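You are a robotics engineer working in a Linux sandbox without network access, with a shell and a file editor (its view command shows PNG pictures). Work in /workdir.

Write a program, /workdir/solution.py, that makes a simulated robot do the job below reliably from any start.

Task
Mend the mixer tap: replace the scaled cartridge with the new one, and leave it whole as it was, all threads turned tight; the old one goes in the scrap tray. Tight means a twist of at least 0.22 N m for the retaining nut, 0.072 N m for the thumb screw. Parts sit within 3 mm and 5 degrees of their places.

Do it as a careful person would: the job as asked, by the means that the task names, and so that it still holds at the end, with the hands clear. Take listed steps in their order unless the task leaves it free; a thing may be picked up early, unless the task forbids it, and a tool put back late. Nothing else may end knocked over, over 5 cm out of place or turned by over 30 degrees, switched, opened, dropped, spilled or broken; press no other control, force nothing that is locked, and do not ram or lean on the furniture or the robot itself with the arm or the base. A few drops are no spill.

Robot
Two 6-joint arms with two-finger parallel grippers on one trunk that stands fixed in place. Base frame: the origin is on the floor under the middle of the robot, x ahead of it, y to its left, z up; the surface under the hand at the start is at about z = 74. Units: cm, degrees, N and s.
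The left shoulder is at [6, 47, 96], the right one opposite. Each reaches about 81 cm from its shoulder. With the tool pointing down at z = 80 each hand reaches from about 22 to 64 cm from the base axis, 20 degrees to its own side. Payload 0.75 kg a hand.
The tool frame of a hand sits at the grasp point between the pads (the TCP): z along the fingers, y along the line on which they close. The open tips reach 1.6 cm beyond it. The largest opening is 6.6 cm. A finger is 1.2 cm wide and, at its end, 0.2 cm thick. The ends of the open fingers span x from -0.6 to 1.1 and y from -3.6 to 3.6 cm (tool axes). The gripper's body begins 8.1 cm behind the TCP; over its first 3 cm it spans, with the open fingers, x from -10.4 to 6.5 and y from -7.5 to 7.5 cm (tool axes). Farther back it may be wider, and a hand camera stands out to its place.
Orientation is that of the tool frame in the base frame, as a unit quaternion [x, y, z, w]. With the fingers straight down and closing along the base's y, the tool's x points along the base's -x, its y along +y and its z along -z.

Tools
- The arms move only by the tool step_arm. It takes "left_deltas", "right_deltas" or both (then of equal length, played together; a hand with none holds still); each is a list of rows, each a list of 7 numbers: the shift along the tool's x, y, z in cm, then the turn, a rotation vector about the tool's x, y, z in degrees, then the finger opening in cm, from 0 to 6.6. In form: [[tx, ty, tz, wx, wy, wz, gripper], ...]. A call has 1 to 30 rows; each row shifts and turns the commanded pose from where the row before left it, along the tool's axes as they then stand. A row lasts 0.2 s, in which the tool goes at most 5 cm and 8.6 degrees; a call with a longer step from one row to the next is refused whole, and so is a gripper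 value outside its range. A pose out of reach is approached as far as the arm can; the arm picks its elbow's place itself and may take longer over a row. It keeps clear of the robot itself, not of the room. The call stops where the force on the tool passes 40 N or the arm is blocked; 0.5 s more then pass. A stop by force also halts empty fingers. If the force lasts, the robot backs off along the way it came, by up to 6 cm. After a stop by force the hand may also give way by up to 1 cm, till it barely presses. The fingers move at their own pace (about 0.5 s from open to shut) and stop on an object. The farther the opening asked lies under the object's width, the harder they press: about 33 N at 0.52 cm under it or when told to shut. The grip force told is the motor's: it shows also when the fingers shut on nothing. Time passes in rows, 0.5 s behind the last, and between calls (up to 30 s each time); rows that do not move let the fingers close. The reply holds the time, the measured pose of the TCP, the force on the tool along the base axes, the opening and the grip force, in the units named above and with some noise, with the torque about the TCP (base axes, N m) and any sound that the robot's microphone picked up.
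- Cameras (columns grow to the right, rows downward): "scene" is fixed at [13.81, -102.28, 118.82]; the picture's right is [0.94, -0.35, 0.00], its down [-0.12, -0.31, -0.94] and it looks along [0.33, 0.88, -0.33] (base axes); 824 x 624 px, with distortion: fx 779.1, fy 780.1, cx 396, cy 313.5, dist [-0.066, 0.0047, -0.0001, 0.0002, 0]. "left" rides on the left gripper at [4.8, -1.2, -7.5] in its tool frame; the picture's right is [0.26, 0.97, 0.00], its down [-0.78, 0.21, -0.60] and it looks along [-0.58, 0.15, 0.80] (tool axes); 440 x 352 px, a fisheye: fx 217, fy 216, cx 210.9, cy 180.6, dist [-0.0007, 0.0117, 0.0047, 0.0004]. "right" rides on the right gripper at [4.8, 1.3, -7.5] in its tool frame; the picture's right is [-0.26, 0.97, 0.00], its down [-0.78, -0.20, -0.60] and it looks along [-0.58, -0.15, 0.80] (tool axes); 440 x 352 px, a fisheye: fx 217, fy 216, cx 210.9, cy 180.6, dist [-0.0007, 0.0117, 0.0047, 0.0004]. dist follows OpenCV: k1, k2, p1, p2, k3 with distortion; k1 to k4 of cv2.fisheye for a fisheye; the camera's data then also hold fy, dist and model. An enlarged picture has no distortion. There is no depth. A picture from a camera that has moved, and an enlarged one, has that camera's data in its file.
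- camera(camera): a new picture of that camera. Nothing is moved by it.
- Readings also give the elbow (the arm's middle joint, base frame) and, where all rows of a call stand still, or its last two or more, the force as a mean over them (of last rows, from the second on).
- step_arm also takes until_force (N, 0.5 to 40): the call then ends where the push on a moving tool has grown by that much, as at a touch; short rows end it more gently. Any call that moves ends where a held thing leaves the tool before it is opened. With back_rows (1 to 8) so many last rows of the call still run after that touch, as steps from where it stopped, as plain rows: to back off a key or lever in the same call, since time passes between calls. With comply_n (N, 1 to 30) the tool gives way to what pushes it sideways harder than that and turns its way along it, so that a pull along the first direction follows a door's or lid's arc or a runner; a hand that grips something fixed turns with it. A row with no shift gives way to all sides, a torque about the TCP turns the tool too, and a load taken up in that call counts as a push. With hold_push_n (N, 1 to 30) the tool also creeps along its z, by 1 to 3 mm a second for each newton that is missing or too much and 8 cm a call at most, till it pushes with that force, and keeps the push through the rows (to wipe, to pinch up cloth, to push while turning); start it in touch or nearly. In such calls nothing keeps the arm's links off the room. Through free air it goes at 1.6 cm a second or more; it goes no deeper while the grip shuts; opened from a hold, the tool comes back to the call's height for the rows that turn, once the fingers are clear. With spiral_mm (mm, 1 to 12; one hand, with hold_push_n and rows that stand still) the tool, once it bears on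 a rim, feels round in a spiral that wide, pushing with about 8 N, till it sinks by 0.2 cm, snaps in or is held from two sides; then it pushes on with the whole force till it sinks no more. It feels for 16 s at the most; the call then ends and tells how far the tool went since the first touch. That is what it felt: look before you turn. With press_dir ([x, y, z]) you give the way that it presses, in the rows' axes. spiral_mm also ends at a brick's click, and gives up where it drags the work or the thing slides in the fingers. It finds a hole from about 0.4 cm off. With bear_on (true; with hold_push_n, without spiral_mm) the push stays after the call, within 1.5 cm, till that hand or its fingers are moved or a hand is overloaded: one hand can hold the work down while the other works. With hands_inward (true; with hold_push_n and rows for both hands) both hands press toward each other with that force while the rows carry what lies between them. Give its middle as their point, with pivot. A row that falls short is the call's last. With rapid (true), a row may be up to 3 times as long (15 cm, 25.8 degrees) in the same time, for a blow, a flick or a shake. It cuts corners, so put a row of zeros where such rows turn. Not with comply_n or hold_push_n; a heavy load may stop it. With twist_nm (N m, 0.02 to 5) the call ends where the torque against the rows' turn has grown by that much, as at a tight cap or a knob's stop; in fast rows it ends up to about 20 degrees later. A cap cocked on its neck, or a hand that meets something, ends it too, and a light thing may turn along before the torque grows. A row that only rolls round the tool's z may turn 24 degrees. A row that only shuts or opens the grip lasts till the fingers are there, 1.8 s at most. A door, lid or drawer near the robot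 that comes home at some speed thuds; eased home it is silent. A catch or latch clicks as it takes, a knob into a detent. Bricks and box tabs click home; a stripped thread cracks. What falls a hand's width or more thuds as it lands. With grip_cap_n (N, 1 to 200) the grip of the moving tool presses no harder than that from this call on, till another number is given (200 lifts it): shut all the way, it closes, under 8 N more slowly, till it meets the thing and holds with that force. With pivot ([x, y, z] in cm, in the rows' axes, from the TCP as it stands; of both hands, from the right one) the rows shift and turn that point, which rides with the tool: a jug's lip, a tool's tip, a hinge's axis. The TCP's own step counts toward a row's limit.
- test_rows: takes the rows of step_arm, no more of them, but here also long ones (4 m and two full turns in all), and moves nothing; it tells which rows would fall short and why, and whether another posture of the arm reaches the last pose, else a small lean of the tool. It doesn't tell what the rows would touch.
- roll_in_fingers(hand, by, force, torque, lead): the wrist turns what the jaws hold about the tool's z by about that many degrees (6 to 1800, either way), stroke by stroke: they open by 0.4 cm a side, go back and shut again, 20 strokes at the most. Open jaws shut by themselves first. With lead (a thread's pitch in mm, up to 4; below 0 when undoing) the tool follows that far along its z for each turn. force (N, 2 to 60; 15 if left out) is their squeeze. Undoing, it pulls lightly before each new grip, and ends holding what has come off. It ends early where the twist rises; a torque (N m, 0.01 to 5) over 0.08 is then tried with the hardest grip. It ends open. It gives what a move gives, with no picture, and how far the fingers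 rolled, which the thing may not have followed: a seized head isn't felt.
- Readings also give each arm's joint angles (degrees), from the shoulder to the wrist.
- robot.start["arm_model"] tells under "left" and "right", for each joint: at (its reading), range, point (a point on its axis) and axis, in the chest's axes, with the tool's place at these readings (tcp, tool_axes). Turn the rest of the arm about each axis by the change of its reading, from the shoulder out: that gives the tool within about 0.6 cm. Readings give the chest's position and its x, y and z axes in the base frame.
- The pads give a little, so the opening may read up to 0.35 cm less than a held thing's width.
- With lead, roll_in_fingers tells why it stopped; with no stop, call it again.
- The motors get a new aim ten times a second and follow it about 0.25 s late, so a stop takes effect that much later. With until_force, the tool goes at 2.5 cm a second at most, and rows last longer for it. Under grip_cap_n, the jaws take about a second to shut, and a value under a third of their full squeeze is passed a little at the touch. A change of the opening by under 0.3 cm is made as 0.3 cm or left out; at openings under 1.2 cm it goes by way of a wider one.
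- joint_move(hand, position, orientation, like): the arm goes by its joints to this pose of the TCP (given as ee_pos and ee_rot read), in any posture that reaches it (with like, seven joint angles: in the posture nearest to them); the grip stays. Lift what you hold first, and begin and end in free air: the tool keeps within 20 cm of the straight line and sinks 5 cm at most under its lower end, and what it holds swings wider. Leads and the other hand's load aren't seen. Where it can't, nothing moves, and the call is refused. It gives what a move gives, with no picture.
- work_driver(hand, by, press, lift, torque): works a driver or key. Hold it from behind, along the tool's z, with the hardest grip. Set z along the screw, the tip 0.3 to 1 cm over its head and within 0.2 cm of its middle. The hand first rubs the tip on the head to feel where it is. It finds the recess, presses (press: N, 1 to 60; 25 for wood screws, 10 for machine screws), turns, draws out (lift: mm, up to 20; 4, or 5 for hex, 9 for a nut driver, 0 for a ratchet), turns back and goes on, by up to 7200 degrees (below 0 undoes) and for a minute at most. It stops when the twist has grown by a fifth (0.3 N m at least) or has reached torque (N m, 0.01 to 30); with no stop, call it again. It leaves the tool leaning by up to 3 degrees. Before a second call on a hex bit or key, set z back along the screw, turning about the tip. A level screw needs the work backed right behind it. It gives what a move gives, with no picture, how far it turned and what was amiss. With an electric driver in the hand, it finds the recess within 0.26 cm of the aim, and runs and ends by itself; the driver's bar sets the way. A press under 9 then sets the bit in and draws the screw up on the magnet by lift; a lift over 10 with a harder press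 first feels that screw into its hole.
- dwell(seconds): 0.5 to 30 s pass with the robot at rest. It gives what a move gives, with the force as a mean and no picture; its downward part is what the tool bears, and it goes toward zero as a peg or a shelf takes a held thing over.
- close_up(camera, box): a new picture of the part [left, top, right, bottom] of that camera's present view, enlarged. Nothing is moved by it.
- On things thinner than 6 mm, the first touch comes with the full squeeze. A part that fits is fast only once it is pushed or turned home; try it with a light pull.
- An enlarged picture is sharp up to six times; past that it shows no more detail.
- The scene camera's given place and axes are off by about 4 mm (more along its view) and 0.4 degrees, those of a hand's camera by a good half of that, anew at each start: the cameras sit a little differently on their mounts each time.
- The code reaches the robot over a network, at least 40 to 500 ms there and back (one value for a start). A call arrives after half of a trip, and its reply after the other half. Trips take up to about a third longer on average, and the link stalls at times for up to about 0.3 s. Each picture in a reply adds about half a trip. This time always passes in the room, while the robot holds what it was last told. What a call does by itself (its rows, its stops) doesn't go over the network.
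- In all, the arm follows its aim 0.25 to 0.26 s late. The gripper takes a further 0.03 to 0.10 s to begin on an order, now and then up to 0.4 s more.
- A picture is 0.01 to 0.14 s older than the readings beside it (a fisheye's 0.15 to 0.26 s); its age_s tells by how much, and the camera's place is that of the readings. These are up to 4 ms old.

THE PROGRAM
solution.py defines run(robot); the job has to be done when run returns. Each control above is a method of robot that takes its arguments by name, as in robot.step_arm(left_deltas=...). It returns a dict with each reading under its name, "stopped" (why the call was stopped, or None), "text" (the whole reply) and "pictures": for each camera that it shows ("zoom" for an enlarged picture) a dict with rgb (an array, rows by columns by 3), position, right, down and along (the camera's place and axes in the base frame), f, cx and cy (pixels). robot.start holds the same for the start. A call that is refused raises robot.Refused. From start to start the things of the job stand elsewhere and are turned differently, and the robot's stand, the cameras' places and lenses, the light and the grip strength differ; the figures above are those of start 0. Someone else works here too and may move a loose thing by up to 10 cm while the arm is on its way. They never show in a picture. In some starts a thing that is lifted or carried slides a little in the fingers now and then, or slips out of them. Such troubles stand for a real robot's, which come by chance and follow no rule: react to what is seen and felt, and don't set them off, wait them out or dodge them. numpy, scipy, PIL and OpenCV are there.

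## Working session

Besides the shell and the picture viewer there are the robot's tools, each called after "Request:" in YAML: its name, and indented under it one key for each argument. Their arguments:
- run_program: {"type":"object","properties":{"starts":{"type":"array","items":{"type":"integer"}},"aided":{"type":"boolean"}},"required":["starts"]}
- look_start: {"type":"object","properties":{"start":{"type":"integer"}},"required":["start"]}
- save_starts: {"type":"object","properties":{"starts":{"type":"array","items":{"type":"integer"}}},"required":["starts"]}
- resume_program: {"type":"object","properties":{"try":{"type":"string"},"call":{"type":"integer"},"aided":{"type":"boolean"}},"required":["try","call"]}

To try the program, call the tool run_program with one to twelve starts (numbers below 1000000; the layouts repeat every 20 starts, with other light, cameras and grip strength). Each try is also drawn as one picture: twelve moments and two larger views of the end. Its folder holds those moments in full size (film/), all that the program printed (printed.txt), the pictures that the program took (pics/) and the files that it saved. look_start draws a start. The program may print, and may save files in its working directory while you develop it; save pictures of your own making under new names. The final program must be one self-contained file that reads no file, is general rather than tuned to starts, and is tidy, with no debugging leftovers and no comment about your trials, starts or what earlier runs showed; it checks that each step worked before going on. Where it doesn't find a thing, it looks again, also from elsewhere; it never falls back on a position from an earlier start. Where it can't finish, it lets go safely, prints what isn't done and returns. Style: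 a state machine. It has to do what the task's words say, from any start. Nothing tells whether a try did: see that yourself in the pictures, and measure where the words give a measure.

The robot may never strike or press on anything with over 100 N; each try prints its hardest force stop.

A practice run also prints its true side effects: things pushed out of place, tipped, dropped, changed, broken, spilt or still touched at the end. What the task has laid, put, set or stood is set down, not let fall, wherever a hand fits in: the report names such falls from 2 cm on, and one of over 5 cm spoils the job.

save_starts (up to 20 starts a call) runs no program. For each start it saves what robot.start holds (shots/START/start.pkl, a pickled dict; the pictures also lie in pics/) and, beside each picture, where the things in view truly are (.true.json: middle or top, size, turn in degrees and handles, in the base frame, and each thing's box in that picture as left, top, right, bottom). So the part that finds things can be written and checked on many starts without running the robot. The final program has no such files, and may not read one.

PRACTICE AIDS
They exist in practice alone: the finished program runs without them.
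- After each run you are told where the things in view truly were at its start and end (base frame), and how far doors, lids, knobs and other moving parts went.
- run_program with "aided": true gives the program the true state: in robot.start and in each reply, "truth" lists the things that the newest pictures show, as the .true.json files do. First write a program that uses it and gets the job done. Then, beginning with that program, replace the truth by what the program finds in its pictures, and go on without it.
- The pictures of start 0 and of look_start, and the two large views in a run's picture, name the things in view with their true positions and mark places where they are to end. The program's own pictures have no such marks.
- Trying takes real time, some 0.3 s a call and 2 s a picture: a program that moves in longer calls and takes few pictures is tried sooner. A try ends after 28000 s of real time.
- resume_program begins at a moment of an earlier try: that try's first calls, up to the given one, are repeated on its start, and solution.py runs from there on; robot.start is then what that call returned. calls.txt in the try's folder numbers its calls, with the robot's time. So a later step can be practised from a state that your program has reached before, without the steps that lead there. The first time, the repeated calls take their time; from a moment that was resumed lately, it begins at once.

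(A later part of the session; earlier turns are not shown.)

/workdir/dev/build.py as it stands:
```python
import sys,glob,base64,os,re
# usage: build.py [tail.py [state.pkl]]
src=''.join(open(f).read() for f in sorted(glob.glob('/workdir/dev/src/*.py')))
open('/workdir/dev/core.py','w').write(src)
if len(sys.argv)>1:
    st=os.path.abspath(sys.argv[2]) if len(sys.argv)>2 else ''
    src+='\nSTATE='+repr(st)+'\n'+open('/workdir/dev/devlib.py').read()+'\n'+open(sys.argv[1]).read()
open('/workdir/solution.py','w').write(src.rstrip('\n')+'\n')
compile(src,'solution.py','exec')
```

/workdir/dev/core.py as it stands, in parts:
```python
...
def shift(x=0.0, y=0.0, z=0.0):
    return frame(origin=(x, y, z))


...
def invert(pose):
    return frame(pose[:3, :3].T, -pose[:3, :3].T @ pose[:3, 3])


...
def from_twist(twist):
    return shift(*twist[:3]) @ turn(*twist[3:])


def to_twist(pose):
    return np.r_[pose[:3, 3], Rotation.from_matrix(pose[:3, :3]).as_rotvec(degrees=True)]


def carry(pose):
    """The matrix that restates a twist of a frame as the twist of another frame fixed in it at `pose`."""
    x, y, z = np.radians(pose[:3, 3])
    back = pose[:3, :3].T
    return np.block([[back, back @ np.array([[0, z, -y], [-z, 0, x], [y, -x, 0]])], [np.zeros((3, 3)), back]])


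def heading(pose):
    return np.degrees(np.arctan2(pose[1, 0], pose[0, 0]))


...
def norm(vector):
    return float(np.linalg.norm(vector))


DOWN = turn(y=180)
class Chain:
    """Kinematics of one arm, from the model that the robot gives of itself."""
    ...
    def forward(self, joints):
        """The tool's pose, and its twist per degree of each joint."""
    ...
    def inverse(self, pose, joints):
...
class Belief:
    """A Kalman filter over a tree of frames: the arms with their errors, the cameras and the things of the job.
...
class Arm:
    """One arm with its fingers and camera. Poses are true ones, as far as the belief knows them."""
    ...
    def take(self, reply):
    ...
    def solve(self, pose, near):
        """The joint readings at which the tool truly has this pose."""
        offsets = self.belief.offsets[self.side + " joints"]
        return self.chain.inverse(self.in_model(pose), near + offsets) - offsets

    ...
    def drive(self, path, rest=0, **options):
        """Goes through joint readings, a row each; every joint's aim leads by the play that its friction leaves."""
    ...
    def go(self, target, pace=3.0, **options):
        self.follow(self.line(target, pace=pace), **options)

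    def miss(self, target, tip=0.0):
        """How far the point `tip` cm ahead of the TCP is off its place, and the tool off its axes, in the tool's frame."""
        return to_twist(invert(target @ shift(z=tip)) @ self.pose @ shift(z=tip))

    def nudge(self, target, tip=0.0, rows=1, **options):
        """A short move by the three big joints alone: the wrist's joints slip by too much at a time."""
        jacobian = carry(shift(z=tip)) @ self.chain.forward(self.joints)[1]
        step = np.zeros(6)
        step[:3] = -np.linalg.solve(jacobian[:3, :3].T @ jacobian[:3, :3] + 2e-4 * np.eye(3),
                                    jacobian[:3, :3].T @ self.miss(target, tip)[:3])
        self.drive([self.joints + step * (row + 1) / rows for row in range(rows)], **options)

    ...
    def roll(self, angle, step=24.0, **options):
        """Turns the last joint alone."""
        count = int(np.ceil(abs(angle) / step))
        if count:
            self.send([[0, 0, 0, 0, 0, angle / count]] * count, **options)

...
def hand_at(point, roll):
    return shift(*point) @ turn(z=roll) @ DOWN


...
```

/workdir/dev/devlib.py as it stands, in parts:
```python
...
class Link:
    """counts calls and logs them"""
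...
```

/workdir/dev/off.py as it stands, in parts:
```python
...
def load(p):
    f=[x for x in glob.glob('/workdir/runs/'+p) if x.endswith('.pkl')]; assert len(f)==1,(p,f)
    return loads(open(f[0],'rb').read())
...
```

```bash
cd /workdir/dev && cat > id3.py <<'E'
def drive2(self, path, idle=False, rest=0, **options):
    before, lead, aims = self.joints, self.lead, [self.joints + self.lead]
    play = self.PLAY.copy(); play[1] = 0.25 + 0.9 * abs(np.sin(np.radians(self.joints[1]))); play[2] = 0.3; play[4] = 0.15
    for last, joints in zip([before] + path, path):
        lead = np.where(idle, 0, np.clip(lead + (joints - last) * play / 0.06, -play, play))
        aims.append(joints + lead)
    aimed = [self.chain.forward(aim)[0] for aim in aims + aims[-1:] * rest]
    rows = [to_twist(invert(a) @ b) for a, b in zip(aimed, aimed[1:])]
    for first in range(0, len(rows), 30):
        self.send(rows[first:first + 30], **options)
    moved = (self.joints - before) * np.sign(lead) > 0.06
    self.lead = np.where(moved, lead, np.clip(aims[-1] - self.joints, -0.8 * play, 0.8 * play))
def nudge2(self, target, tip, use, least):
    jacobian = (carry(shift(z=tip)) @ self.chain.forward(self.joints)[1])[:3, use]
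    step = np.zeros(6)
    step[use] = -np.linalg.solve(jacobian.T @ jacobian + 2e-4 * np.eye(3), jacobian.T @ self.miss(target, tip)[:3])
    idle = np.abs(step) < least
    step[idle] = 0
    if least[use[1]] and idle[use[1]] and not idle[use[2]]:
        step[use[2]] = -jacobian[:, 2] @ self.miss(target, tip)[:3] / (jacobian[:, 2] @ jacobian[:, 2])
    self.drive([self.joints + step * (row + 1) / 2 for row in range(2)], idle=idle)
def run(robot):
    L = Link(robot); b = Belief(); arm = Arm(L, b, 'right'); ch = arm.chain
    out = []; drive0 = Arm.drive
    take0 = Arm.take; send0 = Arm.send; S = {}; track = []
    def send(s, rows, **k):
        q0 = s.joints
        for row in rows: S['cmd'] = S['cmd'] @ from_twist(np.array(row, float))
        send0(s, rows, **k)
        qr = np.array(L.last['right_joint angles'])[Chain.JOINTS]
        track.append((q0, s.joints.copy(), qr, ch.inverse(S['cmd'], qr), s.lead.copy()))
    Arm.send = send
    cmd = hand_at((55, -47, 95), 0)
    arm.take(L.joint_move(hand='right', position=cmd[:3, 3].tolist(), orientation=Rotation.from_matrix(cmd[:3, :3]).as_quat().tolist())); S['cmd'] = cmd
    for r, z, bear in ((57, 93.35, 0), (55.5, 93.35, 0), (52, 93.35, 0), (44, 93.35, 0), (42, 84, 0), (30, 84, 0)):
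        for strategy in range(3):
            Arm.drive = drive2 if strategy else drive0
            for trial in range(5):
                spot = (6 + r, -47, z)
                if trial == 0 or trial == 3:
                    arm.go(hand_at((6 + r - .3, -47.2, z + 2.5), -150 if arm.joints[5] > 0 else 150), rest=1)
                    arm.go(hand_at((6 + r, -47, z + .2), heading(arm.pose @ DOWN)), pace=.6)
                else:
                    arm.roll(-np.sign(arm.joints[5]) * 300)
                target = hand_at(spot, heading(arm.pose @ DOWN)); misses = [arm.miss(target, 1.6)]
                for k in range(8):
                    m = misses[-1]
                    if norm(m[3:]) > 1.2 + .1 * k: arm.go(target, pace=.5)
                    elif norm(m[:2]) < .06 and abs(m[2]) < .15: break
                    elif strategy == 0: arm.nudge(target, 1.6, rows=2)
                    elif strategy == 1: nudge2(arm, target, 1.6, [0, 2, 4], np.array([.03, 9, .2, 9, .1, 9]))
                    else: nudge2(arm, target, 1.6, [0, 1, 2], np.array([.03, .1, .08, 9, 9, 9]))
                    misses.append(arm.miss(target, 1.6))
                arm.send([np.zeros(6)])
                out.append(dict(r=r, z=z, strategy=strategy, trial=trial, misses=np.array(misses), after=arm.miss(target, 1.6), q=arm.joints.copy()))
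    pickle.dump((out, track), open('id.pkl', 'wb'))
E
cd .. && python3 dev/build.py dev/id3.py
```

```text
(no output)
```

Request:
run_program:
  starts: [2,34,25,9]
  aided: true

```text
start 2: the program ran to its end; ended at 712 s after 523 calls; force stops 0; side effects: none; picture: runs/024_start2/film.png
truly, at the start (base frame, cm): mixer body middle [37.7, 0.2, 80.7], turned -95.0 degrees; new cartridge middle [48.0, -47.1, 77.7], turned -105.0 degrees; mixer lever middle [36.3, 0.3, 90.7], turned -95.0 degrees; dome shroud middle [39.6, 0.0, 87.8], turned -95.0 degrees; screw cover middle [39.6, 0.0, 92.2], turned -95.0 degrees; scrap top [39.2, 26.3, 74.4], turned -111.0 degrees; scrap tray middle [39.2, 26.3, 75.5], turned -111.0 degrees
truly, at the end (base frame, cm): mixer body middle [37.7, 0.2, 80.7], turned -95.0 degrees; new cartridge middle [48.0, -47.1, 77.7], turned -105.0 degrees; mixer lever middle [36.3, 0.3, 90.7], turned -95.0 degrees; dome shroud middle [39.6, 0.0, 87.8], turned -95.0 degrees; screw cover middle [39.6, 0.0, 92.2], turned -95.0 degrees; scrap top [39.2, 26.3, 74.4], turned -111.0 degrees; brown parts tray middle [42.3, -37.4, 74.8], turned -105.0 degrees; scrap tray middle [39.2, 26.3, 75.5], turned -111.0 degrees

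start 34: the program ran to its end; ended at 820 s after 606 calls; force stops 0; side effects: none; picture: runs/024_start34/film.png
truly, at the start (base frame, cm): mixer body middle [33.5, 2.2, 80.7], turned -136.0 degrees; new cartridge middle [46.2, -38.6, 77.7], turned -101.0 degrees; mixer lever middle [32.5, 3.2, 90.7], turned -136.0 degrees; dome shroud middle [34.8, 0.8, 87.8], turned -136.0 degrees; screw cover middle [34.8, 0.8, 92.2], turned -136.0 degrees; scrap top [37.7, 30.1, 74.4], turned -106.0 degrees; scrap tray middle [37.7, 30.1, 75.5], turned -106.0 degrees; brown parts tray middle [39.8, -29.2, 74.8], turned -101.0 degrees
truly, at the end (base frame, cm): mixer body middle [33.5, 2.2, 80.7], turned -136.0 degrees; new cartridge middle [46.2, -38.6, 77.7], turned -101.0 degrees; mixer lever middle [32.5, 3.2, 90.7], turned -136.0 degrees; dome shroud middle [34.8, 0.8, 87.8], turned -136.0 degrees; screw cover middle [34.8, 0.8, 92.2], turned -136.0 degrees; scrap top [37.7, 30.1, 74.4], turned -106.0 degrees; brown parts tray middle [39.8, -29.2, 74.8], turned -101.0 degrees; scrap tray middle [37.7, 30.1, 75.5], turned -106.0 degrees

start 25: the program ran to its end; ended at 865 s after 607 calls; force stops 0; side effects: none; picture: runs/024_start25/film.png
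truly, at the start (base frame, cm): mixer body middle [42.7, -7.4, 80.7], turned -175.0 degrees; new cartridge middle [44.7, -59.0, 77.7], turned -100.0 degrees; mixer lever middle [42.5, -6.0, 90.7], turned -175.0 degrees; dome shroud middle [42.9, -9.4, 87.8], turned -175.0 degrees; screw cover middle [42.9, -9.4, 92.2], turned -175.0 degrees; scrap top [36.2, 16.2, 74.4], turned -87.0 degrees; scrap tray middle [36.2, 16.2, 75.5], turned -87.0 degrees; tap leaflet middle [66.3, -18.2, 87.3], turned -94.0 degrees; brown parts tray middle [38.3, -49.7, 74.8], turned -100.0 degrees
truly, at the end (base frame, cm): mixer body middle [42.7, -7.4, 80.7], turned -175.0 degrees; new cartridge middle [44.7, -59.0, 77.7], turned -100.0 degrees; mixer lever middle [42.5, -6.0, 90.7], turned -175.0 degrees; dome shroud middle [42.9, -9.4, 87.8], turned -175.0 degrees; screw cover middle [42.9, -9.4, 92.2], turned -175.0 degrees; scrap top [36.2, 16.2, 74.4], turned -87.0 degrees; brown parts tray middle [38.3, -49.7, 74.8], turned -100.0 degrees; scrap tray middle [36.2, 16.2, 75.5], turned -87.0 degrees; tap leaflet middle [66.3, -18.2, 87.3], turned -94.0 degrees

start 9: the program ran to its end; ended at 834 s after 628 calls; force stops 0; side effects: none; picture: runs/024_start9/film.png
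truly, at the start (base frame, cm): mixer body middle [37.3, -11.9, 80.7], turned -160.0 degrees; new cartridge middle [51.8, -50.9, 77.7], turned -91.0 degrees; mixer lever middle [36.9, -10.6, 90.7], turned -160.0 degrees; dome shroud middle [38.0, -13.7, 87.8], turned -160.0 degrees; screw cover middle [38.0, -13.7, 92.2], turned -160.0 degrees; scrap top [38.2, 26.3, 74.4], turned -73.0 degrees; brown parts tray middle [43.9, -42.7, 74.8], turned -91.0 degrees; scrap tray middle [38.2, 26.3, 75.5], turned -73.0 degrees
truly, at the end (base frame, cm): mixer body middle [37.3, -11.9, 80.7], turned -160.0 degrees; new cartridge middle [51.8, -50.9, 77.7], turned -91.0 degrees; mixer lever middle [36.9, -10.6, 90.7], turned -160.0 degrees; dome shroud middle [38.0, -13.7, 87.8], turned -160.0 degrees; screw cover middle [38.0, -13.7, 92.2], turned -160.0 degrees; scrap top [38.2, 26.3, 74.4], turned -73.0 degrees; brown parts tray middle [43.9, -42.7, 74.8], turned -91.0 degrees; scrap tray middle [38.2, 26.3, 75.5], turned -73.0 degrees
```

```bash
cd /workdir && cat > dev/id3a.py <<'E'
import pickle, numpy as np, glob, sys
np.set_printoptions(precision=2, suppress=True, linewidth=200)
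O=[];T=[]
for f in sorted(glob.glob(f'runs/{sys.argv[1]}_start*/id.pkl')):
    o,t=pickle.load(open(f,'rb')); O+=o; T.append(t)
for r in sorted({o['r'] for o in O},reverse=True):
    for s in sorted({o['strategy'] for o in O}):
        oo=[o for o in O if o['r']==r and o['strategy']==s]
        n=np.array([len(o['misses'])-1 for o in oo]); allm=np.vstack([o['misses'][1:] for o in oo]); first=np.array([o['misses'][0] for o in oo]); aft=np.array([o['after'] for o in oo]); last=np.array([o['misses'][-1] for o in oo])
        print(r,s,'q3 %.0f'%oo[0]['q'][2],'n %.1f'%n.mean(),'n=8: %d/%d'%((n==8).sum(),len(n)),'first lat %.2f z %.2f'%(np.hypot(*first[:,:2].T).mean(),np.abs(first[:,2]).mean()),'| during lat %.2f z %.2f zmax %.2f'%(np.hypot(*allm[:,:2].T).mean(),np.abs(allm[:,2]).mean(),np.abs(allm[:,2]).max()),'| drift lat %.3f z %.3f max %.2f'%(np.hypot(*(aft-last)[:,:2].T).mean(),np.abs(aft-last)[:,2].mean(),np.abs(aft-last)[:,2].max()),'lean %.2f'%np.hypot(*aft[:,3:5].T).mean())
E
python3 dev/id3a.py 024
```

```text
57 0 q3 32 n 5.6 n=8: 10/20 first lat 0.14 z 0.53 | during lat 0.12 z 0.28 zmax 1.34 | drift lat 0.021 z 0.032 max 0.17 lean 0.48
57 1 q3 29 n 5.7 n=8: 10/20 first lat 0.13 z 0.60 | during lat 0.10 z 0.38 zmax 1.04 | drift lat 0.010 z 0.019 max 0.13 lean 0.47
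57 2 q3 31 n 5.9 n=8: 10/20 first lat 0.14 z 0.50 | during lat 0.11 z 0.35 zmax 2.16 | drift lat 0.013 z 0.040 max 0.23 lean 0.51
55.5 0 q3 43 n 4.9 n=8: 7/20 first lat 0.13 z 0.45 | during lat 0.10 z 0.20 zmax 0.66 | drift lat 0.013 z 0.042 max 0.35 lean 0.37
55.5 1 q3 42 n 4.4 n=8: 5/20 first lat 0.11 z 0.30 | during lat 0.08 z 0.18 zmax 0.79 | drift lat 0.015 z 0.025 max 0.16 lean 0.38
55.5 2 q3 44 n 4.2 n=8: 4/20 first lat 0.12 z 0.25 | during lat 0.11 z 0.21 zmax 0.78 | drift lat 0.011 z 0.025 max 0.08 lean 0.41
52 0 q3 62 n 5.0 n=8: 6/20 first lat 0.15 z 0.41 | during lat 0.10 z 0.12 zmax 0.50 | drift lat 0.016 z 0.015 max 0.05 lean 0.30
52 1 q3 62 n 3.5 n=8: 3/20 first lat 0.14 z 0.28 | during lat 0.08 z 0.14 zmax 0.51 | drift lat 0.019 z 0.016 max 0.12 lean 0.26
52 2 q3 61 n 4.5 n=8: 8/20 first lat 0.16 z 0.34 | during lat 0.12 z 0.15 zmax 0.46 | drift lat 0.037 z 0.036 max 0.30 lean 0.40
44 0 q3 89 n 2.7 n=8: 1/20 first lat 0.15 z 0.25 | during lat 0.07 z 0.09 zmax 0.24 | drift lat 0.014 z 0.012 max 0.04 lean 0.29
44 1 q3 90 n 3.5 n=8: 4/20 first lat 0.12 z 0.28 | during lat 0.09 z 0.05 zmax 0.21 | drift lat 0.011 z 0.008 max 0.02 lean 0.71
44 2 q3 88 n 3.3 n=8: 2/20 first lat 0.14 z 0.32 | during lat 0.11 z 0.10 zmax 0.36 | drift lat 0.020 z 0.018 max 0.03 lean 0.44
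42 0 q3 102 n 3.4 n=8: 1/20 first lat 0.14 z 0.20 | during lat 0.09 z 0.08 zmax 0.30 | drift lat 0.023 z 0.012 max 0.05 lean 0.34
42 1 q3 102 n 3.5 n=8: 3/20 first lat 0.12 z 0.23 | during lat 0.10 z 0.07 zmax 0.24 | drift lat 0.014 z 0.009 max 0.04 lean 0.79
42 2 q3 101 n 4.0 n=8: 2/20 first lat 0.15 z 0.22 | during lat 0.09 z 0.07 zmax 0.22 | drift lat 0.025 z 0.012 max 0.04 lean 0.31
30 0 q3 130 n 3.5 n=8: 3/20 first lat 0.13 z 0.18 | during lat 0.10 z 0.08 zmax 0.27 | drift lat 0.018 z 0.010 max 0.03 lean 0.40
30 1 q3 129 n 3.4 n=8: 2/20 first lat 0.13 z 0.24 | during lat 0.10 z 0.06 zmax 0.26 | drift lat 0.021 z 0.005 max 0.02 lean 0.49
30 2 q3 130 n 4.0 n=8: 4/20 first lat 0.14 z 0.28 | during lat 0.11 z 0.07 zmax 0.20 | drift lat 0.021 z 0.012 max 0.05 lean 0.40
```

```bash
cd /workdir/dev; wc -l src/*; cat src/00_head.py src/10_geometry.py src/20_belief.py
```

```text
   13 src/00_head.py
   96 src/10_geometry.py
  110 src/20_belief.py
  177 src/30_shapes.py
  194 src/40_vision.py
  184 src/50_arm.py
  111 src/60_sight.py
  673 src/70_job.py
 1558 total
"""Mends the mixer tap: strips it, swaps the cartridge, and builds it up again.

Units are cm, degrees, N and s. A frame is a 4 x 4 matrix; a twist is a small shift and a small turn, six numbers.
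"""
import contextlib
import copy
from typing import NamedTuple

import cv2
import numpy as np
from scipy.spatial import ConvexHull
from scipy.spatial.transform import Rotation


# ---------------------------------------------------------------- frames

def frame(rotation=np.eye(3), origin=(0, 0, 0)):
    result = np.eye(4)
    result[:3, :3] = rotation
    result[:3, 3] = origin
    return result


def shift(x=0.0, y=0.0, z=0.0):
    return frame(origin=(x, y, z))


def turn(x=0.0, y=0.0, z=0.0):
    return frame(cv2.Rodrigues(np.radians(np.array([x, y, z], float)))[0])


def invert(pose):
    return frame(pose[:3, :3].T, -pose[:3, :3].T @ pose[:3, 3])


def apply(pose, points):
    return np.asarray(points) @ pose[:3, :3].T + pose[:3, 3]


def from_twist(twist):
    return shift(*twist[:3]) @ turn(*twist[3:])


def to_twist(pose):
    return np.r_[pose[:3, 3], Rotation.from_matrix(pose[:3, :3]).as_rotvec(degrees=True)]


def carry(pose):
    """The matrix that restates a twist of a frame as the twist of another frame fixed in it at `pose`."""
    x, y, z = np.radians(pose[:3, 3])
    back = pose[:3, :3].T
    return np.block([[back, back @ np.array([[0, z, -y], [-z, 0, x], [y, -x, 0]])], [np.zeros((3, 3)), back]])


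def heading(pose):
    return np.degrees(np.arctan2(pose[1, 0], pose[0, 0]))


def wrap(angle, period=360.0):
    return (angle + period / 2) % period - period / 2


def norm(vector):
    return float(np.linalg.norm(vector))


DOWN = turn(y=180)


class Chain:
    """Kinematics of one arm, from the model that the robot gives of itself."""
    JOINTS = [0, 1, 3, 4, 5, 6]

    def __init__(self, start, side):
        model = start["arm_model"][side]
        chest = np.array(start["chest position"])
        self.home = np.array(model["at"])[self.JOINTS]
        self.limits = np.array(model["range"])[self.JOINTS]
        self.points = np.array(model["point"])[self.JOINTS] + chest
        axes = np.array(model["axis"])[self.JOINTS]
        self.axes = axes / np.linalg.norm(axes, axis=1, keepdims=True)
        self.tool = frame(Rotation.from_matrix(np.array(model["tool_axes"]).T).as_matrix(), model["tcp"] + chest)
        self.shoulder = self.points[1]
        self.wrist = apply(invert(self.tool), self.points[4])
        self.reach = norm(self.points[2] - self.points[1]) + norm(self.points[4] - self.points[2]) - 0.3

    def forward(self, joints):
        """The tool's pose, and its twist per degree of each joint."""
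        pose, axes, points = np.eye(4), [], []
        for axis, point, angle in zip(self.axes, self.points, joints - self.home):
            axes.append(pose[:3, :3] @ axis)
            points.append(apply(pose, point))
            step = turn(*(axis * angle))
            step[:3, 3] = point - step[:3, :3] @ point
            pose = pose @ step
        pose = pose @ self.tool
        sweep = np.radians(np.cross(axes, pose[:3, 3] - np.array(points)))
        return pose, np.vstack([(sweep @ pose[:3, :3]).T, (np.array(axes) @ pose[:3, :3]).T])

    def inverse(self, pose, joints):
        joints = np.array(joints, float)
        for _ in range(40):
            at, jacobian = self.forward(joints)
            step = np.linalg.solve(jacobian.T @ jacobian + 1e-6 * np.eye(6), jacobian.T @ to_twist(invert(at) @ pose))
            joints += step / max(1.0, np.abs(step).max() / 15)
            if np.abs(step).max() < 1e-3:
                break
        return joints


# ---------------------------------------------------------------- what is known of every pose

class Belief:
    """A Kalman filter over a tree of frames: the arms with their errors, the cameras and the things of the job.

    An arm is the branch "base" (its stand), "joints" (the reading, bent by unknown joint offsets), the tool
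    itself (a little slack that changes with posture) and "eye" (the camera on its mount).
    """
    SLACK = np.array([0.03, 0.03, 0.03, 0.08, 0.08, 0.08])

    def __init__(self):
        self.covariance = np.zeros((0, 0))
        self.block, self.parent, self.local = {}, {}, {}
        self.chains, self.offsets, self.readings = {}, {}, {}

    def put(self, name, parent, pose, sigma):
        """Enters a frame, forgetting what was known of it."""
        if name not in self.block:
            size = len(self.covariance)
            self.block[name] = slice(size, size + 6)
            self.covariance = np.pad(self.covariance, (0, 6))
        self.covariance[self.block[name]] = 0
        self.covariance[:, self.block[name]] = 0
        self.parent[name], self.local[name] = parent, pose
        self.loosen(name, sigma)

    def loosen(self, name, doubt):
        """Adds to a frame's uncertainty: six sigmas, or a covariance."""
        self.covariance[self.block[name], self.block[name]] += np.diag(np.square(doubt)) if np.ndim(doubt) == 1 else doubt

    def add_arm(self, side, chain, mount):
        self.chains[side], self.offsets[side + " joints"] = chain, np.zeros(6)
        self.put(side + " base", None, shift(*chain.shoulder), [0.6, 0.6, 0.3, 0.25, 0.25, 0.1])
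        self.put(side + " joints", side + " base", None, [0.8, 1.0, 1.2, 2.0, 3.0, 3.0])
        self.put(side, side + " joints", np.eye(4), self.SLACK)
        self.put(side + " eye", side, mount, [0.15, 0.15, 0.2, 0.25, 0.25, 0.25])

    def read(self, side, pose, joints):
        """Takes a new reading of an arm; what was known of its slack fades as the posture changes."""
        if side in self.readings:
            travel = norm((joints - self.readings[side][1]) * [1, 1, 1, 0.5, 0.5, 0.2])
            keep = np.exp(-travel / 25)
            self.local[side] = from_twist(keep * to_twist(self.local[side]))
            self.covariance[self.block[side]] *= keep
            self.covariance[:, self.block[side]] *= keep
            self.loosen(side, self.SLACK * np.sqrt(1 - keep ** 2))
        self.readings[side] = pose, joints

    def world(self, name):
        """A frame's pose in the base frame, and how its twist depends on the filter's errors."""
        if name is None:
            return np.eye(4), np.zeros((6, len(self.covariance)))
        local, own = self.local[name], np.eye(6)
        if name in self.offsets:
            side = name.split()[0]
            chain, (reading, joints) = self.chains[side], self.readings[side]
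            bent, own = chain.forward(joints + self.offsets[name])
            local = shift(*-chain.shoulder) @ bent @ invert(chain.forward(joints)[0]) @ reading
        pose, jacobian = self.world(self.parent[name])
        jacobian = carry(local) @ jacobian
        jacobian[:, self.block[name]] += own
        return pose @ local, jacobian

    def relative(self, name, seen_from):
        (pose, jacobian), (origin, origin_jacobian) = self.world(name), self.world(seen_from)
        pose = invert(origin) @ pose
        return pose, jacobian - carry(pose) @ origin_jacobian

    def pose(self, name, seen_from=None):
        return self.relative(name, seen_from)[0]

    def spread(self, name, seen_from=None):
        jacobian = self.relative(name, seen_from)[1]
        return jacobian @ self.covariance @ jacobian.T

    def attach(self, name, parent, sigma):
        """Makes a thing ride with another frame from now on, where it is now."""
        pose, jacobian = self.relative(name, parent)
        change = np.eye(len(self.covariance))
        change[self.block[name]] = jacobian
        self.covariance = change @ self.covariance @ change.T
        self.parent[name], self.local[name] = parent, pose
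        self.loosen(name, sigma)

    def update(self, name, seen_from, information, pull):
        """Takes in a measurement of a relative pose, given as the cost e'He/2 - g'e of its twist e."""
        jacobian = self.relative(name, seen_from)[1]
        cross = self.covariance @ jacobian.T
        gain = cross @ np.linalg.inv(np.eye(6) + information @ jacobian @ cross)
        self.covariance -= gain @ information @ cross.T
        self.covariance = (self.covariance + self.covariance.T) / 2
        correction = gain @ pull
        for other, block in self.block.items():
            if other in self.offsets:
                self.offsets[other] += correction[block]
            else:
                self.local[other] = self.local[other] @ from_twist(correction[block])

    def snapshot(self):
        return copy.deepcopy(vars(self))

    def restore(self, snapshot):
        vars(self).update(copy.deepcopy(snapshot))

    def know(self, name, seen_from, pose, sigma):
        """Takes in that a frame stands at `pose`; an infinite sigma leaves that part free."""
        information = np.diag(1 / np.square(sigma))
        self.update(name, seen_from, information, information @ to_twist(invert(self.pose(name, seen_from)) @ pose))
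```

```bash
cd /workdir/dev; cat src/50_arm.py src/60_sight.py
```

```text
# ---------------------------------------------------------------- the arms

class Arm:
    """One arm with its fingers and camera. Poses are true ones, as far as the belief knows them."""
    PLAY = np.array([0.09, 0.6, 0.24, 0.15, 0.12, 0.15])
    STIFFNESS = np.array([75, 463, 396, 17, 65, 18])    # of each joint, in N cm per degree
    OPEN = 6.6
    SWING = 162.0

    def __init__(self, robot, belief, side):
        self.robot, self.belief, self.side = robot, belief, side
        self.chain = Chain(robot.start, side)
        self.lens = View(robot.start["pictures"][side])
        self.mount = invert(self.read_pose(robot.start)) @ self.lens.pose
        belief.add_arm(side, self.chain, self.mount)
        self.eye = side + " eye"
        self.opening = self.OPEN
        self.lead = np.zeros(6)
        self.heard = ""
        self.take(robot.start)

    def read_pose(self, reply):
        return frame(Rotation.from_quat(reply[self.side + "_ee_rot"]).as_matrix(), reply[self.side + "_ee_pos"])

    def take(self, reply):
        reading = self.read_pose(reply)
        self.joints = np.array(reply[self.side + "_joint angles"])[Chain.JOINTS]
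        at, jacobian = self.chain.forward(self.joints)
        self.joints += np.linalg.solve(jacobian.T @ jacobian + 1e-3 * np.eye(6), jacobian.T @ to_twist(invert(at) @ reading))
        self.belief.read(self.side, reading, self.joints)
        self.width, self.squeeze = reply[self.side + "_width"], reply[self.side + "_grasp_force"]
        self.force, self.torque = np.array(reply[self.side + "_force"]), np.array(reply[self.side + "_ft_torque"])
        self.stopped = reply["stopped"]
        self.heard += "".join(line for line in reply["text"].splitlines() if line.startswith("heard"))

    @property
    def pose(self):
        return self.belief.pose(self.side)

    def in_model(self, pose):
        """A true pose of the tool, as the arm's model has it."""
        base = self.belief.local[self.side + " base"] @ shift(*-self.chain.shoulder)
        rest = invert(self.chain.forward(self.joints)[0]) @ self.belief.readings[self.side][0] @ self.belief.local[self.side]
        return invert(base) @ pose @ invert(rest)

    def solve(self, pose, near):
        """The joint readings at which the tool truly has this pose."""
        offsets = self.belief.offsets[self.side + " joints"]
        return self.chain.inverse(self.in_model(pose), near + offsets) - offsets

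    def lack(self, pose):
        """By how much the arm is too short for a pose."""
        return norm(apply(self.in_model(pose), self.chain.wrist) - self.chain.shoulder) - self.chain.reach

    def feasible(self, pose, tip=0.0):
        """The pose, leaning outward about the point `tip` cm ahead of the TCP as far as the arm's reach asks."""
        pivot, bearing = apply(pose, [0, 0, tip]), np.radians(self.bearing(pose))
        for _ in range(6):
            lean = np.degrees(max(0.0, self.lack(pose)) / (norm(self.chain.wrist) + tip))
            pose = shift(*pivot) @ turn(lean * np.sin(bearing), -lean * np.cos(bearing)) @ shift(*-pivot) @ pose
        return pose

    def send(self, rows, **options):
        rows = [[float(value) for value in row] + [float(self.opening)] for row in rows]
        self.take(self.robot.step_arm(**{self.side + "_deltas": rows}, **options))

    def drive(self, path, rest=0, **options):
        """Goes through joint readings, a row each; every joint's aim leads by the play that its friction leaves."""
        before, lead, aims = self.joints, self.lead, [self.joints + self.lead]
        for last, joints in zip([before] + path, path):
            lead = np.clip(lead + (joints - last) * self.PLAY / 0.06, -self.PLAY, self.PLAY)
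            aims.append(joints + lead)
        aimed = [self.chain.forward(aim)[0] for aim in aims + aims[-1:] * rest]
        rows = [to_twist(invert(a) @ b) for a, b in zip(aimed, aimed[1:])]
        for first in range(0, len(rows), 30):
            self.send(rows[first:first + 30], **options)
            if self.stopped:
                self.lead = np.zeros(6)
                return
        moved = (self.joints - before) * np.sign(lead) > 0.06
        self.lead = np.where(moved, lead, np.clip(aims[-1] - self.joints, -0.7 * self.PLAY, 0.7 * self.PLAY))

    def follow(self, poses, **options):
        path = [self.joints]
        for pose in poses:
            last = path[-1]
            joints = self.solve(self.feasible(pose), last)
            step = to_twist(invert(self.chain.forward(last)[0]) @ self.chain.forward(joints)[0])
            count = int(max(norm(step[:3]) / 3.8, norm(step[3:]) / 7.2)) + 1
            path += [last + (joints - last) * (row + 1) / count for row in range(count)]
        self.drive(path[1:], **options)

    def bearing(self, pose):
        return np.degrees(np.arctan2(*(pose[:3, 3] - self.chain.shoulder)[1::-1]))

    def wrist_turn(self, pose):
        """How far the hand is turned, seen from above, from where its last joint is centred."""
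        return wrap(heading(pose @ DOWN) - self.bearing(pose))

    def line(self, target, start=None, pace=3.0):
        """Poses along the straight way to a target, at most `pace` cm apart, that keep the last joint in its range."""
        start = self.pose if start is None else start
        spin = self.wrist_turn(target) - self.wrist_turn(start) + self.bearing(target) - self.bearing(start)
        lean, way = to_twist(invert(turn(z=spin) @ start) @ target)[3:], target[:3, 3] - start[:3, 3]
        count = int(np.ceil(max(norm(way) / pace, (abs(spin) + norm(lean)) / min(6.5, 8 * pace), 1e-3)))
        return [frame((turn(z=spin * part) @ start @ turn(*lean * part))[:3, :3], start[:3, 3] + way * part)
                for part in np.arange(1, count + 1) / count]

    def go(self, target, pace=3.0, **options):
        self.follow(self.line(target, pace=pace), **options)

    def miss(self, target, tip=0.0):
        """How far the point `tip` cm ahead of the TCP is off its place, and the tool off its axes, in the tool's frame."""
        return to_twist(invert(target @ shift(z=tip)) @ self.pose @ shift(z=tip))

    def nudge(self, target, tip=0.0, rows=1, **options):
        """A short move by the three big joints alone: the wrist's joints slip by too much at a time."""
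        jacobian = carry(shift(z=tip)) @ self.chain.forward(self.joints)[1]
        step = np.zeros(6)
        step[:3] = -np.linalg.solve(jacobian[:3, :3].T @ jacobian[:3, :3] + 2e-4 * np.eye(3),
                                    jacobian[:3, :3].T @ self.miss(target, tip)[:3])
        self.drive([self.joints + step * (row + 1) / rows for row in range(rows)], **options)

    def settle(self, target, tip=0.0, within=0.05, tries=8):
        target = self.feasible(target, tip)
        for attempt in range(tries):
            miss = self.miss(target, tip)
            if norm(miss[3:]) > 0.8 + 0.1 * attempt + 4 * (within - 0.05):
                self.go(target, pace=0.5)
            elif norm(miss[:2]) > within * (1 + attempt / tries) or abs(miss[2]) > 2 * within:
                self.nudge(target, tip, rows=2)
            else:
                break

    def creep(self, rise, force, over=None, tip=0.0, step=0.2):
        """Goes up (or down) in short steps until something holds against it with that force, and then eases off.

        With `over`, a pose, it keeps above that. It tells whether it got all the way.
        """
        sign, goal = np.sign(rise), self.pose[2, 3] + rise
        free, lag = 2.0, 0.0
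        for _ in range(int(abs(rise) / step) + 12):
            before = self.pose
            if sign * (goal - before[2, 3]) < 0.05:
                return True
            length = min(step, abs(goal - before[2, 3]) + 0.04)
            base = before if over is None or lag > 0.15 else shift(z=before[2, 3] - over[2, 3]) @ over
            self.nudge(shift(z=sign * length) @ base, tip, rows=2)
            gain, against = sign * (self.pose[2, 3] - before[2, 3]), -sign * self.force[2]
            lag = max(0.0, lag + length - gain)
            if gain > 0.6 * length and against < 6:
                free, lag = max(against, 1.0), 0.0
            elif self.stopped or against > free + force:
                break
        if not self.stopped:
            self.send([np.r_[self.pose[2, :3] * -sign * min(lag, 0.8), 0, 0, 0]])
        return False

    def press(self, force):
        """Bears straight down on what the fingers touch with that force, by the give of each joint, and eases off."""
        pose, jacobian = self.chain.forward(self.joints)
        give = np.degrees(jacobian[:3].T @ pose[2, :3]) * -force / self.STIFFNESS
        self.drive([self.joints + give * part for part in (0.2, 0.4, 0.6, 0.75, 0.9, 1, 1, 1, 1, 0.6, 0.3, 0)])

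    def roll(self, angle, step=24.0, **options):
        """Turns the last joint alone."""
        count = int(np.ceil(abs(angle) / step))
        if count:
            self.send([[0, 0, 0, 0, 0, angle / count]] * count, **options)

    def grip(self, opening, **options):
        self.opening = opening
        self.send([np.zeros(6)], **options)

    def picture(self, points=None):
        """The camera's whole view, or the enlarged part of it that holds the points (given in the camera's frame)."""
        if points is None:
            view = View(self.robot.camera(camera=self.side)["pictures"][self.side])
        else:
            view = View(self.robot.close_up(camera=self.side, box=self.lens.box_for(points))["pictures"]["zoom"])
        self.belief.read(self.side, view.pose @ invert(self.mount), self.joints)
        return view



# ---------------------------------------------------------------- seeing things

class Sight:
    """Finds things in the hands' pictures, and keeps the belief in step with what these show."""
    STANDING = np.array([1, 1, 0.02, 0.05, 0.05, 1])
    SLIDE = np.array([0.15, 0.05, 0.45, 1.5, 5.0, 3.0])
    PAD = shift(z=1.2)

    def __init__(self, belief):
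        self.belief = belief
        self.things = set()

    def enter(self, name, parent, pose, sigma):
        self.belief.put(name, parent, pose, sigma)
        self.things.add(name)

    def clearance(self, points, *ignored):
        """How far the points are from everything that is not carried."""
        return min((SHAPES[name].distance(apply(invert(self.belief.pose(name)), points)) for name in self.things
                    if name not in ignored and self.belief.parent[name] not in self.belief.chains), default=np.inf)

    def blockers(self, arm, name=None):
        shapes = {other: SHAPES[other] for other in self.things} | {arm.side: finger_shape(arm.width)}
        return [(shape, self.belief.pose(other, arm.eye)) for other, shape in shapes.items() if other != name]

    def in_fingers(self, name, sigma):
        """The covariance of a held thing that may have moved by `sigma`, along the tool's axes and about the pads."""
        change = carry(invert(self.PAD) @ self.belief.local[name])
        return change @ np.diag(np.square(sigma)) @ change.T

    def doubt(self, name):
        """How a thing may have moved unseen."""
        parent = self.belief.parent[name]
        if parent in self.belief.chains:
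            return self.in_fingers(name, self.SLIDE)
        return np.diag(np.square([0.3, 0.3, 0, 0, 0, 3] if parent is None else np.zeros(6)))

    def fit(self, arm, view, name, least=0.55):
        """Looks for a thing in a picture near where it is believed to be, and tells how much of it was seen."""
        shape, doubt = (finger_shape(arm.width), np.zeros((6, 6))) if name == arm.side else (SHAPES[name], self.doubt(name))
        pose, spread, blockers = self.belief.pose(name, arm.eye), self.belief.spread(name, arm.eye), self.blockers(arm, name)
        fit = Fit(view, shape, pose, spread, blockers)
        if doubt.any() and (fit.share < 0.9 or fit.surprise > 2.5):
            wide = Fit(view, shape, pose, spread + doubt, blockers)
            fit = wide if wide.share > fit.share + 0.03 else fit
        if fit.share < least or fit.count < 20 or fit.surprise > 6:
            return 0.0
        if fit.evidence(spread + doubt) > fit.evidence(spread) + 2:
            self.belief.loosen(name, doubt)
        self.belief.update(name, arm.eye, fit.information, fit.pull)
        return fit.share

    def enlarge(self, arm, *names, room=0.6):
        """Takes a picture that just holds the named things."""
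        points = []
        for name in names:
            pose = self.belief.pose(name, arm.eye)
            shape = finger_shape(arm.width) if name == arm.side else SHAPES[name]
            edges = apply(pose, shape.edges(invert(pose)[:3, 3])[:, :3])
            margin = room + 2 * np.sqrt(np.diag(self.belief.spread(name, arm.eye))[:3].max())
            margin = max(margin, 3.0 - np.ptp(edges[:, 0]) / 2)
            points += [edges + (margin, margin, 0), edges - (margin, margin, 0)]
        return arm.picture(np.vstack(points))

    def look(self, arm, *names, also=()):
        """Measures the named things in a new picture, and tells whether it showed the first of them."""
        view = self.enlarge(arm, *names)
        return [self.fit(arm, view, name) for name in (*names, *also)][0] > 0

    def candidates(self, arm, view, name, ground, reach):
        """Likely poses of a thing that stands on the xy plane of `ground`, within `reach` of its origin."""
        shape, in_eye = SHAPES[name], invert(self.belief.pose(arm.eye)) @ ground
        headings = np.arange(0, shape.period or 1, 10) - shape.period / 2
        poses = [ground @ pose for pose in view.candidates(shape, in_eye, reach, headings, self.blockers(arm, name))]
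        return [pose for pose in poses if name not in PARTS or self.clearance(apply(pose, [[0, 0, 0.8]]), name) > 0.3][:4]

    def sighted(self, arm, name, pose, sigma):
        """Enters a standing thing that was made out to `sigma` (cm) against the camera, wherever that truly is."""
        self.enter(name, None, pose, self.STANDING * [10, 10, 1, 1, 1, 20])
        self.belief.know(name, arm.eye, self.belief.pose(name, arm.eye), [sigma, sigma, np.inf, np.inf, np.inf, 5])

    def best(self, trials, least):
        """Makes each trial on the belief as it is, and keeps what came of the best one, if that is good enough."""
        before = outcome = self.belief.snapshot(), set(self.things)
        for trial in trials:
            score = trial()
            if score > least:
                least, outcome = score, (self.belief.snapshot(), set(self.things))
            self.belief.restore(before[0])
            self.things = set(before[1])
        self.belief.restore(outcome[0])
        self.things = outcome[1]
        return outcome is not before

    def orient(self, arm, name):
        """Tries a standing thing at every heading in a new picture, and keeps the one that fits best."""
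        def trial(angle):
            self.belief.local[name] = self.belief.local[name] @ turn(z=angle)
            self.belief.loosen(name, [0.05, 0.05, 0, 0, 0, 6])
            return self.fit(arm, view, name)
        view = self.enlarge(arm, name)
        return self.best([lambda angle=angle: trial(angle) for angle in range(0, SHAPES[name].period, 15)], 0.55)

    def search(self, arm, view, name, ground, reach):
        """Finds a standing thing anew."""
        def trial(pose):
            self.sighted(arm, name, pose, 0.6)
            return self.fit(arm, view, name, 0.5)
        return self.best([lambda pose=pose: trial(pose) for pose in self.candidates(arm, view, name, ground, reach)], 0.5)
```

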